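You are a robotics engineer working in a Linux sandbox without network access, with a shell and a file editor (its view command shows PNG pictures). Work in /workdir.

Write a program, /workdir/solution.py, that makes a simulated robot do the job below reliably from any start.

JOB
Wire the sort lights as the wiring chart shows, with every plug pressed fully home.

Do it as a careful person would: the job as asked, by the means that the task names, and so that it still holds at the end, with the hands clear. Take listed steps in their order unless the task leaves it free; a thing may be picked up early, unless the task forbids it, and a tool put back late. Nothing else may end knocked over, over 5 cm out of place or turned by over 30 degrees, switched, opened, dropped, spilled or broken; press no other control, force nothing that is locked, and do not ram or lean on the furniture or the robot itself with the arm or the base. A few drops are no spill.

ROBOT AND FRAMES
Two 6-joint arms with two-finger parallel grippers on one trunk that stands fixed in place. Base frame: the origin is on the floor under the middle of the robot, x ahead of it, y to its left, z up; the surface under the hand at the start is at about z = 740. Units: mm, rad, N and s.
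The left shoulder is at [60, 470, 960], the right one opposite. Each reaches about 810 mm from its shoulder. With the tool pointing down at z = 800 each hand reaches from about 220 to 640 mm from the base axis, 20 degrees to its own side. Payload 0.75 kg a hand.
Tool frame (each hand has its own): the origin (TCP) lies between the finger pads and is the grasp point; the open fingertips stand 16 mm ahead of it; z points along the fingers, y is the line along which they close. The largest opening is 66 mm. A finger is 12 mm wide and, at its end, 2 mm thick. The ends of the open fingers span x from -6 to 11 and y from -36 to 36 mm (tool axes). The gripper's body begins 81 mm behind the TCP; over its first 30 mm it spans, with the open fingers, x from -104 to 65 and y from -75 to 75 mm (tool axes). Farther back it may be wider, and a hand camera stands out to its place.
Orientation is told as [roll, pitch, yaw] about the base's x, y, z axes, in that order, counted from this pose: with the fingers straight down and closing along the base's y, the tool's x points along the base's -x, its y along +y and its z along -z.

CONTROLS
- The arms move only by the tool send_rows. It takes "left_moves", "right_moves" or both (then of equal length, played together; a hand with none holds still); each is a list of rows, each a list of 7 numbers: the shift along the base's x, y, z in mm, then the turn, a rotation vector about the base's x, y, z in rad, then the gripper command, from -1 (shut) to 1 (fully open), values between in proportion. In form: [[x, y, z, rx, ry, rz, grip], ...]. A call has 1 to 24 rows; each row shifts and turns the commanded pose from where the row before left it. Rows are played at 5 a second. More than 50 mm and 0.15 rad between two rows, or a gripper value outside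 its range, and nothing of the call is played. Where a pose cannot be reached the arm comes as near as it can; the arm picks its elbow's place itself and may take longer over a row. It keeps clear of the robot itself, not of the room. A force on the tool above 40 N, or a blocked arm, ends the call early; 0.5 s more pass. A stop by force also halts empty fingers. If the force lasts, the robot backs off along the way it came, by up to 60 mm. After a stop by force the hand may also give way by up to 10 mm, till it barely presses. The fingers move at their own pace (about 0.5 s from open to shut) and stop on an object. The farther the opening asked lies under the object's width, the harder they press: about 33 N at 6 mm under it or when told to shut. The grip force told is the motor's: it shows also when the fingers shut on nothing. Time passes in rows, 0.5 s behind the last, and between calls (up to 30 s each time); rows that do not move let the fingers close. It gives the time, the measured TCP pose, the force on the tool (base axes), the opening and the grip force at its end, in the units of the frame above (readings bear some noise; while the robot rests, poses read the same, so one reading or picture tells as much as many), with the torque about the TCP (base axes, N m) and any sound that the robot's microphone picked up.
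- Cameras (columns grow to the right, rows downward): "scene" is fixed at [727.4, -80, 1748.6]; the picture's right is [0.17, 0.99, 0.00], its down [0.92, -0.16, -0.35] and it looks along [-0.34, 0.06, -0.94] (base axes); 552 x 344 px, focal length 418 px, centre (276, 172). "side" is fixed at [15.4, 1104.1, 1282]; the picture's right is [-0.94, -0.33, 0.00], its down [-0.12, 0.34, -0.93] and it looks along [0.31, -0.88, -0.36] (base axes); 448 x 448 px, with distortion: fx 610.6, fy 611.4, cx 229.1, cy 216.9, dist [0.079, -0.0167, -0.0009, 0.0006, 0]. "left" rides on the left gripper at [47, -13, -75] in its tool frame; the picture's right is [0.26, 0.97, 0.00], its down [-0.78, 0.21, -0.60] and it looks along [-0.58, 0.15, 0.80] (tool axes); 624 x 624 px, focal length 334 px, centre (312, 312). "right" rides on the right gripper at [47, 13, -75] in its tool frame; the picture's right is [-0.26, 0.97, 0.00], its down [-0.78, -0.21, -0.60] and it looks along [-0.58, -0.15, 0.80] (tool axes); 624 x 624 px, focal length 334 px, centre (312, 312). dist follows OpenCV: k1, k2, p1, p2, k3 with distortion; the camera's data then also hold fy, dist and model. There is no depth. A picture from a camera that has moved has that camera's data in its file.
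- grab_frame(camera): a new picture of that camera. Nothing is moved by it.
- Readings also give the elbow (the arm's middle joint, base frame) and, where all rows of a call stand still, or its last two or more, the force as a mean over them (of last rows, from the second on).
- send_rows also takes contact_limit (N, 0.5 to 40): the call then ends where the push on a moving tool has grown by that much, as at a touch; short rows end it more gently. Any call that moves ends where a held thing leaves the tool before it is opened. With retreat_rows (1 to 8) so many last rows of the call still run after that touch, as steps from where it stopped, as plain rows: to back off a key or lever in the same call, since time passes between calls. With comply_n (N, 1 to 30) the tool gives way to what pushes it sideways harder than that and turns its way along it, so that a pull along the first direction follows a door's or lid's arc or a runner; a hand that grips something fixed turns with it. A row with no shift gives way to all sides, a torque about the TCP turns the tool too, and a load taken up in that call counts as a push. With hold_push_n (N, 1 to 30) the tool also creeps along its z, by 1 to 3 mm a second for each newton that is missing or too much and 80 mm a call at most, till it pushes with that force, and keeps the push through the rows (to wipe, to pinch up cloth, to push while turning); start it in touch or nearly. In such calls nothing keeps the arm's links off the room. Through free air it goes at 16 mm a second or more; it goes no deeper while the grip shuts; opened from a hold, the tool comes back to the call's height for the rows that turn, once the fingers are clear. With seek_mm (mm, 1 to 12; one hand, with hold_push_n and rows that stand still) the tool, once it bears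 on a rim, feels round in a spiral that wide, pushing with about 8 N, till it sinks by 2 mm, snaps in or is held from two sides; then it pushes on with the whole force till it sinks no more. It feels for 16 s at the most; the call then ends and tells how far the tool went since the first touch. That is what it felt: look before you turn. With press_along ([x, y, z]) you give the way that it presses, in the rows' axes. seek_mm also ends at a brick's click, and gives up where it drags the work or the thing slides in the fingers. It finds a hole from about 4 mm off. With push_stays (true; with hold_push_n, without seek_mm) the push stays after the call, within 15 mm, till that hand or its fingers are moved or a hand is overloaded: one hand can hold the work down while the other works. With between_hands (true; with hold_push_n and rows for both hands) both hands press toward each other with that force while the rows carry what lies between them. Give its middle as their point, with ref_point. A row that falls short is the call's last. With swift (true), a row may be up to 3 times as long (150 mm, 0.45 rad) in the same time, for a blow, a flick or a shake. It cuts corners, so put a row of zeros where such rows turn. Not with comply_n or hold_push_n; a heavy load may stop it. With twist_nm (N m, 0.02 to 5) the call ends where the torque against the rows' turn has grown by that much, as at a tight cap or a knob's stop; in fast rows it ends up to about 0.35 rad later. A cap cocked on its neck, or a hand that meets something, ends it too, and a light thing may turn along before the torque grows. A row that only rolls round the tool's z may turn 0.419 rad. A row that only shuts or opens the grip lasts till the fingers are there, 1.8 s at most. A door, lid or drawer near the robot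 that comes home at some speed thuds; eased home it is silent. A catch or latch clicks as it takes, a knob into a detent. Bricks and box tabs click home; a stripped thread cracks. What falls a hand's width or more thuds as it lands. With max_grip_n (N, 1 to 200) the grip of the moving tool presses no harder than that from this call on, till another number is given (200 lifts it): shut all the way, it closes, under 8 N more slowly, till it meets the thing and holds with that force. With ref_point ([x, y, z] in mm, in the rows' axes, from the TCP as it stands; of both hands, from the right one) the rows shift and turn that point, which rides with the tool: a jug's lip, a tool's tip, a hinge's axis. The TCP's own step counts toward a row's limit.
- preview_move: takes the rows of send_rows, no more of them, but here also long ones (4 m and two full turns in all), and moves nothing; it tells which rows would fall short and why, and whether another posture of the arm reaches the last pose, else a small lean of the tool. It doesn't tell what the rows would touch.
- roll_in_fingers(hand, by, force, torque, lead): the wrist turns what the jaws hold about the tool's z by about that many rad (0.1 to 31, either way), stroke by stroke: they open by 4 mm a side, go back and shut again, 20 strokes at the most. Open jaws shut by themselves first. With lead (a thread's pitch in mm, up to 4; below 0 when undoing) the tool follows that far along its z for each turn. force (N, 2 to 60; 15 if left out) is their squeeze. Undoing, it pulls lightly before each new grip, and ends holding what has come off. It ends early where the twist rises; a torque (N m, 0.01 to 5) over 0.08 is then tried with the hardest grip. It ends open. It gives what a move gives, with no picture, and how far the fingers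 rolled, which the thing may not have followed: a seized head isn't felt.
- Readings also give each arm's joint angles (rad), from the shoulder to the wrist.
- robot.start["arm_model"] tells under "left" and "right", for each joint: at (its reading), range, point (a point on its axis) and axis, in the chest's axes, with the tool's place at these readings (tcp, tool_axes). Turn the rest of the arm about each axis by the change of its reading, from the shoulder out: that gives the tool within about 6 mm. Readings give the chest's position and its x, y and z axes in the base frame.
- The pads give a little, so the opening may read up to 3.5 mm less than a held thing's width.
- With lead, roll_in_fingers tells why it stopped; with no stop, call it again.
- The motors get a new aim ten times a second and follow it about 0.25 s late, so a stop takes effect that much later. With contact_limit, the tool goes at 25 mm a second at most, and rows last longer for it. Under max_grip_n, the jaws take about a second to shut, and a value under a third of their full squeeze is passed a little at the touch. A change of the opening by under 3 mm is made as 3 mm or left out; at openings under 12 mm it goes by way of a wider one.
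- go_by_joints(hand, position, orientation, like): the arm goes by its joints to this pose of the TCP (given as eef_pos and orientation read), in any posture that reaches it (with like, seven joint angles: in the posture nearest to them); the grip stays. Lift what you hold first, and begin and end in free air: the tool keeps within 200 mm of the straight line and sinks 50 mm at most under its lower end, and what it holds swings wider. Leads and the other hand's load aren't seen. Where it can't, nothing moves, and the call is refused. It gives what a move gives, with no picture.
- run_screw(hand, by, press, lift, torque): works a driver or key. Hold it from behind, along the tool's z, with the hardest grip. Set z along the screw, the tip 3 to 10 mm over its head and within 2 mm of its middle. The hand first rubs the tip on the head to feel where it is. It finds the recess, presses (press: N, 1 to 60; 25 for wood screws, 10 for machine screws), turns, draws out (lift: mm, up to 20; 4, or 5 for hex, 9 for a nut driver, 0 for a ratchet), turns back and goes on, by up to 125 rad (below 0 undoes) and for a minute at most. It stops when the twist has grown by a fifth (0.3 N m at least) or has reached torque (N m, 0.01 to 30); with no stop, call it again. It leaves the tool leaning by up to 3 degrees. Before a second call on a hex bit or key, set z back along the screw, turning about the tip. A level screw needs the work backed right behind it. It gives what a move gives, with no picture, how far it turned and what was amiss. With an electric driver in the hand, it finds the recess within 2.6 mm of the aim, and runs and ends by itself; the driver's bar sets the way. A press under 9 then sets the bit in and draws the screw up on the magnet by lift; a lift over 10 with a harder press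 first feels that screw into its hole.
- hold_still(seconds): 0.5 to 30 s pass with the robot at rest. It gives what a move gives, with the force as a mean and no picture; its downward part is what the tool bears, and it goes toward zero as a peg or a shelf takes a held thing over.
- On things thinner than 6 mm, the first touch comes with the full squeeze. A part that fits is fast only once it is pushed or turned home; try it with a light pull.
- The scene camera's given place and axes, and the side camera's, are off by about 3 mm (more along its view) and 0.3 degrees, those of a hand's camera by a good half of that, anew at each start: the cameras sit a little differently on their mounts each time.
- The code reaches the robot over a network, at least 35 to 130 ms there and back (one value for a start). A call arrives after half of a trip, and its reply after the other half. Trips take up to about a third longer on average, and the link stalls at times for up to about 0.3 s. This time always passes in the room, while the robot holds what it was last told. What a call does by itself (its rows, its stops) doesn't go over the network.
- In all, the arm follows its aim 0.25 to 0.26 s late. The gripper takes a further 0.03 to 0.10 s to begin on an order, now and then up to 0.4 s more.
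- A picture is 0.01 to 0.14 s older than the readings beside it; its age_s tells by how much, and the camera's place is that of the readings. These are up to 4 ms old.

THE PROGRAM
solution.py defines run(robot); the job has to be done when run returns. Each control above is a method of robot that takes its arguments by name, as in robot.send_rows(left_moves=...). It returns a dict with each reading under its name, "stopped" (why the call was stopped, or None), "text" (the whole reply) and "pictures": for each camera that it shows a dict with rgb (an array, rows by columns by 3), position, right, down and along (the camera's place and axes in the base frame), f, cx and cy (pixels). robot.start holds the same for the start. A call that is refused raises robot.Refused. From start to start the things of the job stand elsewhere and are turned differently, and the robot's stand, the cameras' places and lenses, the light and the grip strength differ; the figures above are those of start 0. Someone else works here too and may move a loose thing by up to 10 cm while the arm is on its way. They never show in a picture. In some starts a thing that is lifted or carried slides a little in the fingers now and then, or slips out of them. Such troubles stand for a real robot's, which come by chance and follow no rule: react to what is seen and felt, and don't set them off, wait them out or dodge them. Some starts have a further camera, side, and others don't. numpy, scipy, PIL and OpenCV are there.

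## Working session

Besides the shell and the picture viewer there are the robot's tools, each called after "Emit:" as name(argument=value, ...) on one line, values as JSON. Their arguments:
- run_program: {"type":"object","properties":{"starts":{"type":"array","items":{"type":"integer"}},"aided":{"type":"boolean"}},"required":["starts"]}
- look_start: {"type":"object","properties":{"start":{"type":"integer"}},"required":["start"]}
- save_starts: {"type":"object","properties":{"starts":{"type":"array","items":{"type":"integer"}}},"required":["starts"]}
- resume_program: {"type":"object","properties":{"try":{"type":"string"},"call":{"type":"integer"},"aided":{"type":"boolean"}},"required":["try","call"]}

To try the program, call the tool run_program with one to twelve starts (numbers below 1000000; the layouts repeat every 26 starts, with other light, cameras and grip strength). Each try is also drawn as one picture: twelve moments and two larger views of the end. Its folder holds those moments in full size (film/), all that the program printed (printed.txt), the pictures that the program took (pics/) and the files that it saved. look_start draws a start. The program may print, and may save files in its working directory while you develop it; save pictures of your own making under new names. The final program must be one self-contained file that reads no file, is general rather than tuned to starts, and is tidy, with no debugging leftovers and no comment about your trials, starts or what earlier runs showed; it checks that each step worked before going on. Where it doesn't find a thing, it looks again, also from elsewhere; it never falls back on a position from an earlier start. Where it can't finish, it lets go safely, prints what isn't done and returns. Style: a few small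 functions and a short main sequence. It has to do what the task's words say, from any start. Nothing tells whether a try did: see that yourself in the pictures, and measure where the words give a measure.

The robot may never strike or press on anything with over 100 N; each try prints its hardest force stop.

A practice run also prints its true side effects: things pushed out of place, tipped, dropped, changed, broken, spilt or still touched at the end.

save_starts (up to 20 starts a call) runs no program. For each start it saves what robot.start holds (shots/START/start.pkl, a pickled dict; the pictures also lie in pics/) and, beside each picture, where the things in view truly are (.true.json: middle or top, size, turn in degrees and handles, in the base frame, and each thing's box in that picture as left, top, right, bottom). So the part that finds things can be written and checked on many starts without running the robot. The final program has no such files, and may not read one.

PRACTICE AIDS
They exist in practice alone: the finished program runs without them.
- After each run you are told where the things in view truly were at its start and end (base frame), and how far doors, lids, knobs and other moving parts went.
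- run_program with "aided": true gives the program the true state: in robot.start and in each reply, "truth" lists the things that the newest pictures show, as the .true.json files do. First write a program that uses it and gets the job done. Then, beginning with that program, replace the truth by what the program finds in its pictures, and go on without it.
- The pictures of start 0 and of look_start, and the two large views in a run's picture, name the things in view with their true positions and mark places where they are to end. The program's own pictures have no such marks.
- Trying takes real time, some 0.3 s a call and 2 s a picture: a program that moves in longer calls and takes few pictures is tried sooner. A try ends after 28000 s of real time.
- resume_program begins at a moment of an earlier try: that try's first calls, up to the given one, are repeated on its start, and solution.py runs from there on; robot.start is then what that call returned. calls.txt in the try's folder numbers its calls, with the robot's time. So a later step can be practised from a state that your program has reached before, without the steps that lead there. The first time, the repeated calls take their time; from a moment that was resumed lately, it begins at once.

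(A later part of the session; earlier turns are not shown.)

View /workdir/dev/a.png

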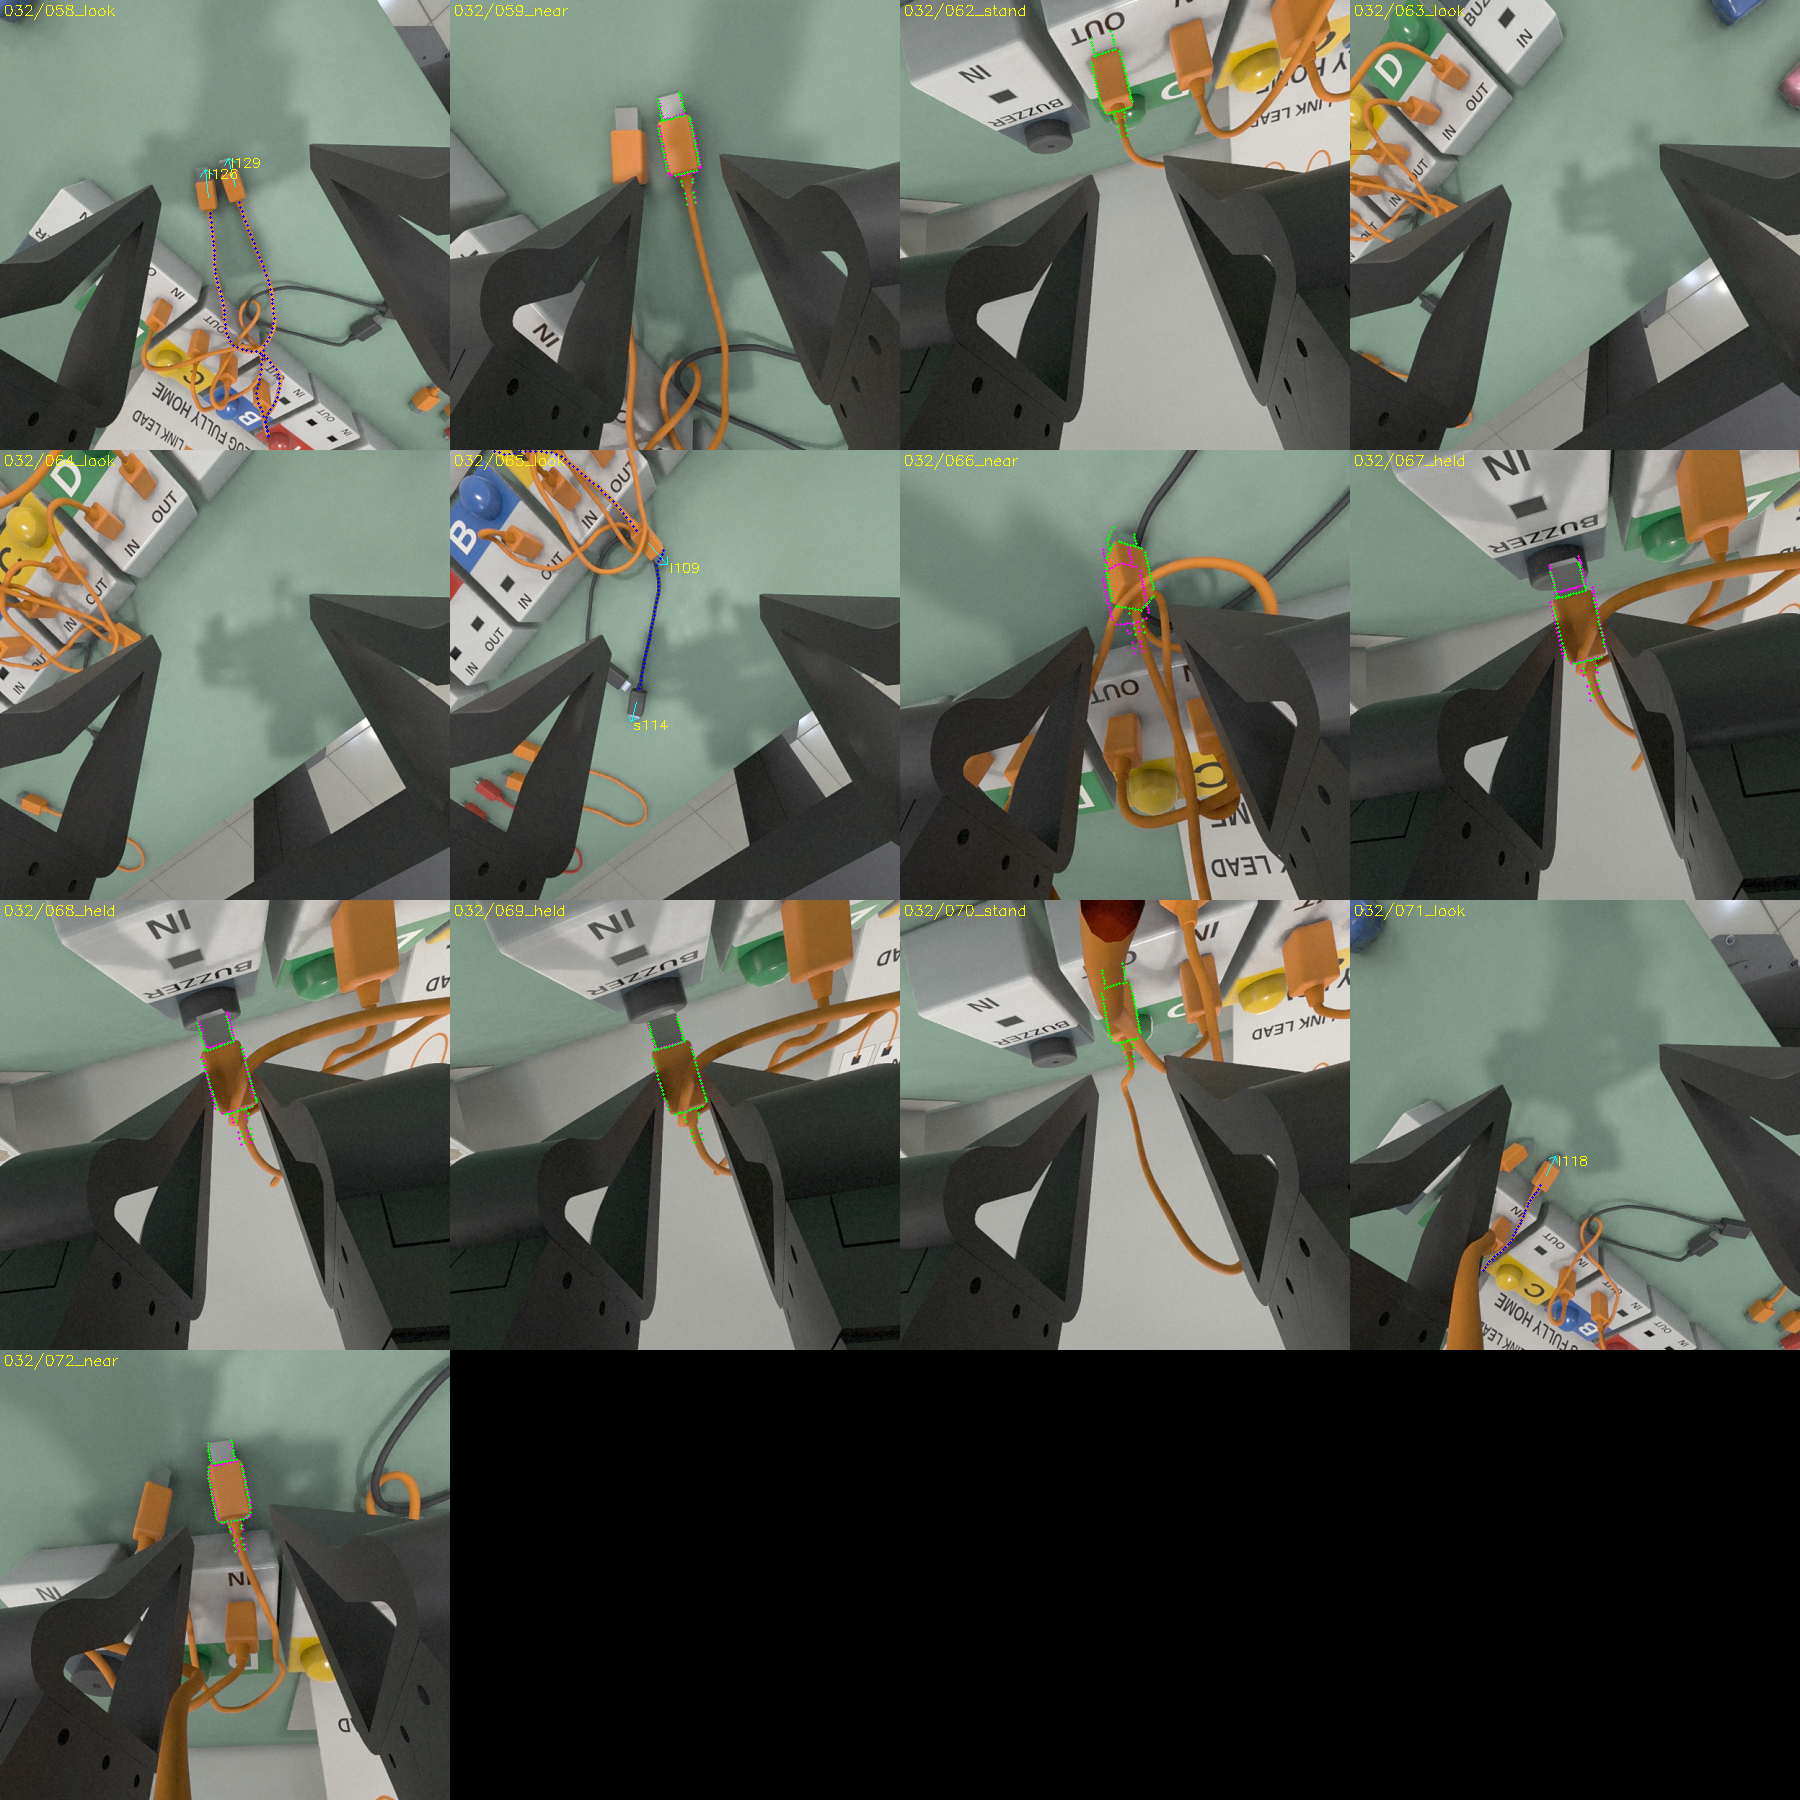

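View /workdir/dev/c.png

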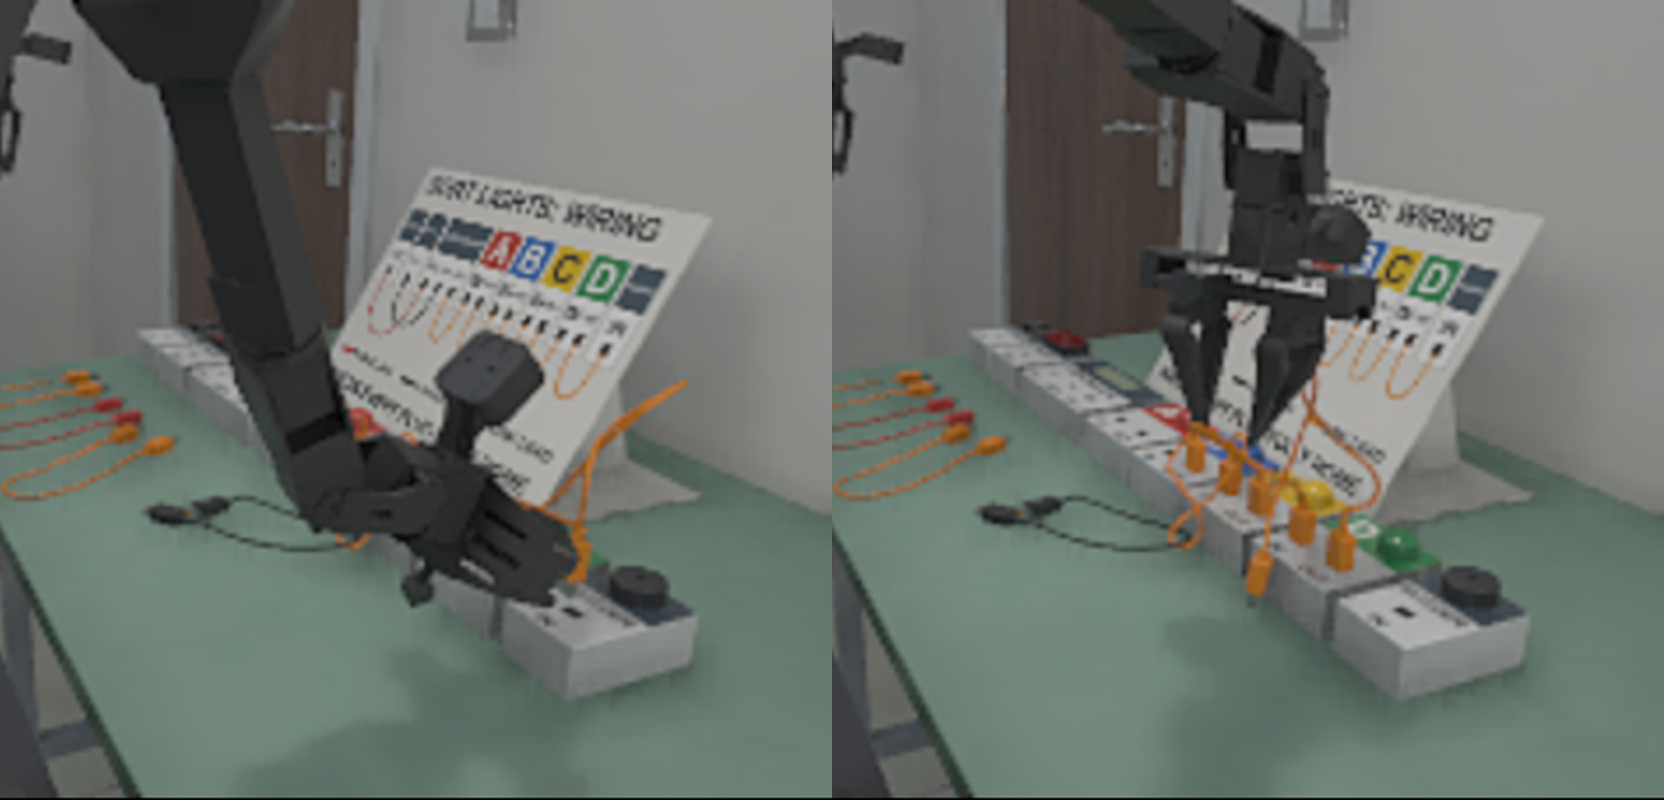

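View /workdir/dev/b.png

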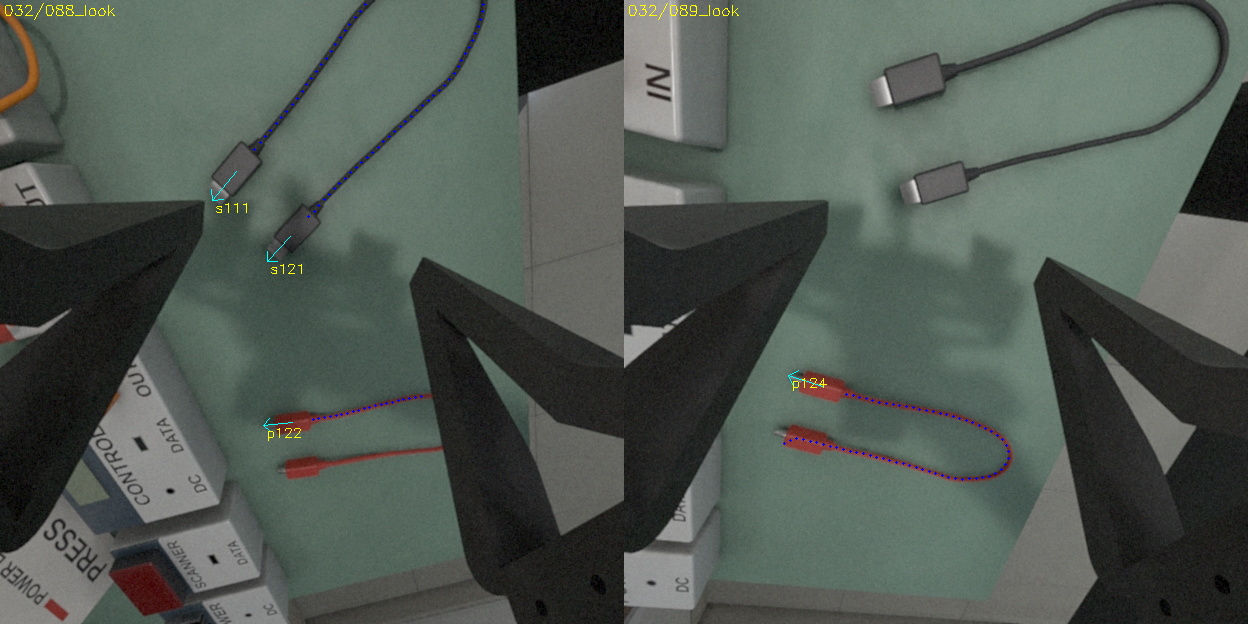

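```bash
cd /workdir; wc -l dev/w_*.py; cat dev/w_arm.py
```

```text
  280 dev/w_arm.py
  193 dev/w_cell.py
  242 dev/w_eye.py
  720 dev/w_job.py
  246 dev/w_plug.py
 1681 total
"""Wire the sort lights: put the seven leads into the sockets that the chart names, and press every plug home.

The arms are soft and their readings are off, so the program first learns their errors from pictures of the row of
units, and refines them with every later picture. For each socket it then finds a plug by its colour and outline,
takes it by its sides, measures it in the fingers, feels it into the hole and presses on its back till it snaps.
At the end it looks at every plug again. Units are mm, rad and N, unless degrees are named.
"""
import copy
import itertools
from collections import namedtuple
from operator import attrgetter, itemgetter

import cv2
import numpy as np
from scipy.ndimage import map_coordinates
from scipy.spatial.transform import Rotation
from devlog import *  # DEV

X, Y, Z = np.eye(3)
CORNERS = np.array(list(itertools.product((-1, 1), repeat=3)), float)
COST, SCORE = itemgetter(0), attrgetter('score')


class Trouble(Exception):
    """A step did not work, and has to be made anew."""


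class Lost(Trouble):
    """A plug is found nowhere on the bench."""


def rot(vector):
    return cv2.Rodrigues(np.asarray(vector, float))[0]


def turn_of(R):
    return Rotation.from_matrix(R).as_rotvec()


def unit(vector):
    return vector / np.linalg.norm(vector)


def ramp(value, low, high):
    """0 at low, 1 at high, and in proportion between them."""
    return np.clip((value - low) / (high - low), 0, 1)


def slopes(function, x, step):
    """A function's value at x, and its Jacobian there."""
    base, steps = function(x), np.broadcast_to(step, len(x))
    return base, np.transpose([(function(x + h * e) - base) / h for e, h in zip(np.eye(len(x)), steps)])


# ---------------------------------------------------------------------------------------------------------------------
# The arms

DOWN = np.diag([-1.0, 1.0, -1.0])
UPPER_ARM, FOREARM, HAND = np.array([59.55, 0.0, 300.0]), 300.0, 199.7
LIMITS = np.array([[-3.05, -1.81, 0.04, -3.05, -1.83, -3.05], [3.05, 1.22, 3.10, 3.05, 2.19, 3.05]])
STIFFNESS = np.array([175, 200, 300, 40, 80, 16.0])  # N m per rad
LEAD_LOW = np.array([-0.002, -0.044, -0.012, -0.004, -0.002, -0.005])  # aim less angle, while a joint turns back
LEAD_HIGH = np.array([0.002, -0.006, 0.003, 0.003, 0.006, 0.003])  # the same, while it turns on


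def tool_axes(yaw=0.0, tilt=0.0, roll=0.0):
    """Fingers down, leant forward by tilt, turned by yaw and rolled about themselves (degrees)."""
    yaw, tilt, roll = np.radians([yaw, tilt, roll])
    return rot(yaw * Z) @ rot(-tilt * Y) @ DOWN @ rot(roll * Z)


def shoulder(sign):
    return np.array([60.0, -470.0 * sign, 960.0])


def forward(sign, q):
    """Tool place, tool axes and Jacobian of an arm; sign is -1 for the left one."""
    R, at, axes, points = np.eye(3), shoulder(sign), [], []
    links = 0 * Z, UPPER_ARM, FOREARM * Z, 0 * Z, 0 * Z, HAND * Z
    for angle, axis, link in zip(q, (sign * Z, Y, Y, sign * Z, Y, sign * Z), links):
        axes.append(R @ axis)
        points.append(at)
        R = R @ rot(axis * angle)
        at = at + R @ link
    return at, R, np.vstack([np.cross(axes, at - np.array(points)).T, np.transpose(axes)])


def inverse(sign, p, R):
    """The two elbow-up postures for a tool pose, or none if it is out of reach."""
    wrist = p - HAND * R[:, 2] - shoulder(sign)
    upper, reach = np.linalg.norm(UPPER_ARM), np.linalg.norm(wrist)
    bend = (reach ** 2 - upper ** 2 - FOREARM ** 2) / (2 * upper * FOREARM)
    if abs(bend) > 0.985:
        return []
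    bend, slant, heading = np.arccos(bend), np.arctan2(UPPER_ARM[0], UPPER_ARM[2]), np.arctan2(wrist[1], wrist[0])
    lift = np.arctan2(np.hypot(wrist[0], wrist[1]), wrist[2])
    lift = lift - np.arctan2(FOREARM * np.sin(bend), upper + FOREARM * np.cos(bend)) - slant
    M = (rot(heading * Z) @ rot((lift + bend + slant) * Y)).T @ R
    return [np.array([sign * heading, lift, bend + slant, sign * np.arctan2(k * M[1, 2], k * M[0, 2]),
                      k * np.arccos(np.clip(M[2, 2], -1, 1)), sign * np.arctan2(k * M[2, 1], -k * M[2, 0])])
            for k in (1, -1)]


class Arm:
    """An arm that is moved in true coordinates; its soft joints are led by what their friction and weight take."""

    def __init__(self, robot, side):
        self.robot, self.side, self.sign = robot, side, -1 if side == 'left' else 1
        self.offsets, self.shift = np.zeros(6), np.zeros(3)
        self.grip, self.aim, self.snapped = 1.0, None, False
        self.take(robot.start)

    def take(self, reply):
        """Note the readings of a reply, and whether a plug was heard to snap in."""
        self.reply = reply
        self.q = np.delete(reply[self.side + '_joint angles'], 2)
        self.opening, self.force = reply[self.side + '_opening'], np.linalg.norm(reply[self.side + '_force'])
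        sounds = [line for line in reply.get('text', '').split('\n') if line.startswith('heard')]
        [LOG('HEARD', line) for line in sounds]  # DEV
        self.snapped |= any('snap' in sound or 'click' in sound for sound in sounds)

    def forward(self, q):
        p, R, J = forward(self.sign, q + self.offsets)
        return p + self.shift, R, J

    def pose(self):
        p, R, _ = self.forward(self.q)
        return p + self.reply[self.side + '_eef_pos'] - forward(self.sign, self.q)[0], R

    def distance_to(self, q):
        return np.linalg.norm(self.pose()[0] - self.forward(q)[0])

    def postures(self, p, R):
        found = [q - self.offsets for q in inverse(self.sign, p - self.shift, R)]
        return [q for q in found if np.all((q > LIMITS[0] + 0.04) & (q < LIMITS[1] - 0.04))]

    def solve(self, p, R, near):
        return min(self.postures(p, R), key=lambda q: np.abs(q - near).sum(), default=None)

    def straight(self, q, p, R, step=25.0):
        """Postures along a straight line from posture q to a pose; None if the wrist would have to flip."""
        a, A, _ = self.forward(q)
        shift, turn, path = p - a, turn_of(R @ A.T), [q]
        count = int(max(np.linalg.norm(shift) / step, np.linalg.norm(turn) / 0.1)) + 1
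        for t in np.arange(1, count + 1) / count:
            path.append(self.solve(a + t * shift, rot(t * turn) @ A, path[-1]))
            if path[-1] is None or np.abs(path[-1] - path[-2]).max() > 0.6:
                return None
        return path[1:]

    def swing(self, q, goal, hump=0.0):
        """Postures that turn the wrist's joints evenly while the tool goes straight, or over a hump, to the goal."""
        a, b, path = self.forward(q)[0], self.forward(goal)[0], []
        count = int(max(np.linalg.norm(b - a) / 28, np.abs(goal - q).max() / 0.13)) + 1
        for t in np.arange(1, count + 1) / count:
            between, wanted = q + t * (goal - q), a + t * (b - a) + hump * np.sin(np.pi * t) * Z
            for _ in range(3):
                p, _, J = self.forward(between)
                between[:3] += np.linalg.solve(J[:3, :3].T @ J[:3, :3] + 3000 * np.eye(3), J[:3, :3].T @ (wanted - p))
                between[2] = max(between[2], 0.5)
            path.append(between)
        return path[:-1] + [goal]

    def jump(self, q):
        """Go to a posture by the joints; False if the robot refuses."""
        aim = q + np.where(q > self.q, LEAD_HIGH, LEAD_LOW)
        p, R, _ = forward(self.sign, aim)
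        try:
            self.take(self.robot.go_by_joints(hand=self.side, position=p.tolist(), like=np.insert(aim, 2, 0).tolist(),
                                              orientation=Rotation.from_matrix(R @ DOWN).as_euler('xyz').tolist()))
        except self.robot.Refused:
            LOG('REFUSED', self.side, self.q, q, self.forward(q)[0])  # DEV
            return False
        LOG('jump', self.side, self.forward(q)[0], q, self.q - q, self.reply['time_s'])  # DEV
        self.aim = None if self.reply['stopped'] else aim
        if self.reply['stopped']:
            raise Trouble(self.reply['stopped'])
        return True

    def send(self, rows):
        moves = {self.side + '_moves': [[*map(float, row), self.grip] for row in rows]}
        try:
            self.take(self.robot.send_rows(**moves))
        except self.robot.Refused as refusal:
            self.aim = None
            raise Trouble(str(refusal)) from refusal
        if self.reply['stopped']:
            self.aim = None
            raise Trouble(self.reply['stopped'])

    def play(self, aims):
        """Send the rows that lead the joints' aim through these angles."""
        poses, rows = [forward(self.sign, q) for q in [self.aim, *aims]], []
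        for (a, A, _), (b, B, _) in zip(poses, poses[1:]):
            row = np.r_[b - a, turn_of(B @ A.T)]
            parts = int(max(np.linalg.norm(row[:3]) / 49, np.linalg.norm(row[3:]) / 0.148)) + 1
            rows += [row / parts] * parts
        for i in range(0, len(rows), 24):
            self.send(rows[i:i + 24])
        self.aim = aims[-1]

    def follow(self, path):
        """Go through these postures by rows; the aim is forgotten if the arm ends far from the last."""
        if self.aim is None:
            self.aim = self.q + (LEAD_LOW + LEAD_HIGH) / 2
        aims, lead = [], np.clip(self.aim - self.q, LEAD_LOW, LEAD_HIGH)
        for a, b in zip([self.q, *path], path):
            lead = np.where(b - a > 2e-4, LEAD_HIGH, np.where(b - a < -2e-4, LEAD_LOW, lead))
            aims.append(b + lead)
        self.play(aims)
        if self.distance_to(path[-1]) > 11:
            self.aim = None
        LOG('follow', self.side, len(path), self.forward(path[-1])[0], path[-1], self.q - path[-1], self.reply['time_s'])  # DEV

    def travel(self, path):
        """Go along a path in free air; by the joints, piece by piece, where the wrist is nearly straight."""
        bends = np.array([self.q, *path])[:, 4]
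        if self.aim is not None and (bends.min() > 0.25 or bends.max() < -0.25):
            self.follow(path)
        else:
            for piece in np.array_split(np.array(path), len(path) // 7 + 1):
                if not self.jump(piece[-1]):
                    self.follow(piece)
        if self.aim is None or np.abs(self.q - path[-1]).max() > 0.25:
            self.jump(path[-1])
        if self.distance_to(path[-1]) > 30:
            raise Trouble('the arm has not arrived')

    def line(self, p, R, step=20.0):
        """Go straight to a pose, in rows of about this length."""
        path = self.straight(self.q, p, R, step)
        if path is None:
            raise Trouble('the hand has no straight way')
        if self.aim is not None or not self.jump(path[-1]):
            self.follow(path)
        if self.aim is None:
            raise Trouble('the arm has not arrived')

    def back_off(self, back, up):
        """Draw the hand upward and, as far as its reach allows, back along its fingers, whatever it was last told."""
        p, R = self.pose()
        shifts = [up * Z - share * back * R[:, 2] for share in (1, 0.6, 0.3, 0)]
        shift = next((shift for shift in shifts if any(q[2] > 0.5 for q in self.postures(p + shift, R))), shifts[-1])
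        self.aim = None
        self.send([np.r_[shift, 0 * Z] / 3] * 3)

    def set_opening(self, opening):
        self.grip = max(opening / 33.0 - 1.0, -1.0)
        self.send([np.zeros(6)])

    def nudge(self, point, goal, R):
        """One small correction that brings a point (in tool axes) to the goal; it stirs only joints that need it."""
        a, A = self.pose()
        J, weight = self.forward(self.q)[2], np.array([1, 1, 0.5, 60, 60, 60])
        J[:3] += np.cross(J[3:].T, A @ point).T
        J, error = J * weight[:, None], np.r_[goal - a - A @ point, turn_of(R @ A.T)] * weight
        need, lead = np.linalg.solve(J.T @ J + 300 * np.eye(6), J.T @ error), self.aim - self.q
        lead = np.where(need > 0, np.clip(lead, LEAD_HIGH - 0.002, LEAD_HIGH + 0.012),
                        np.clip(lead, LEAD_LOW - 0.012, LEAD_LOW + 0.002))
        stirred = np.abs(need) > [0.0007, 0.002, 0.002, 0.003, 0.002, 0.004]
        self.play([np.where(stirred, self.q + need + lead, self.aim + 0.5 * need)])

    def settle(self, point, goal, R, within, tries=8):
        """Correct till a point (in tool axes) is this near to the goal, seen from above."""
        for _ in range(tries):
            a, A = self.pose()
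            error = a + A @ point - goal
            LOG('  settle', error)  # DEV
            if np.linalg.norm(error[:2]) < within and error[2] < 1.5:
                return
            self.nudge(point, goal + np.clip(error[2], -2, 0) * Z, R)

    def push(self, point, force, aside=0 * X):
        """Bear down, or pull up, with this force at a point (in tool axes), and lean aside with that one."""
        _, R, J = self.forward(self.q)
        way, load = np.linalg.lstsq(J, np.r_[-Z, 0 * Z], rcond=1e-4)[0] * np.sign(force), aside - force * Z
        lead = (LEAD_LOW + LEAD_HIGH) / 2 + (LEAD_HIGH - LEAD_LOW) / 2 * np.tanh(way / 5e-4)
        aim = self.q + lead + J.T @ np.r_[load, np.cross(R @ point, load)] / 1000 / STIFFNESS
        self.play([(self.aim + aim) / 2, aim])
```

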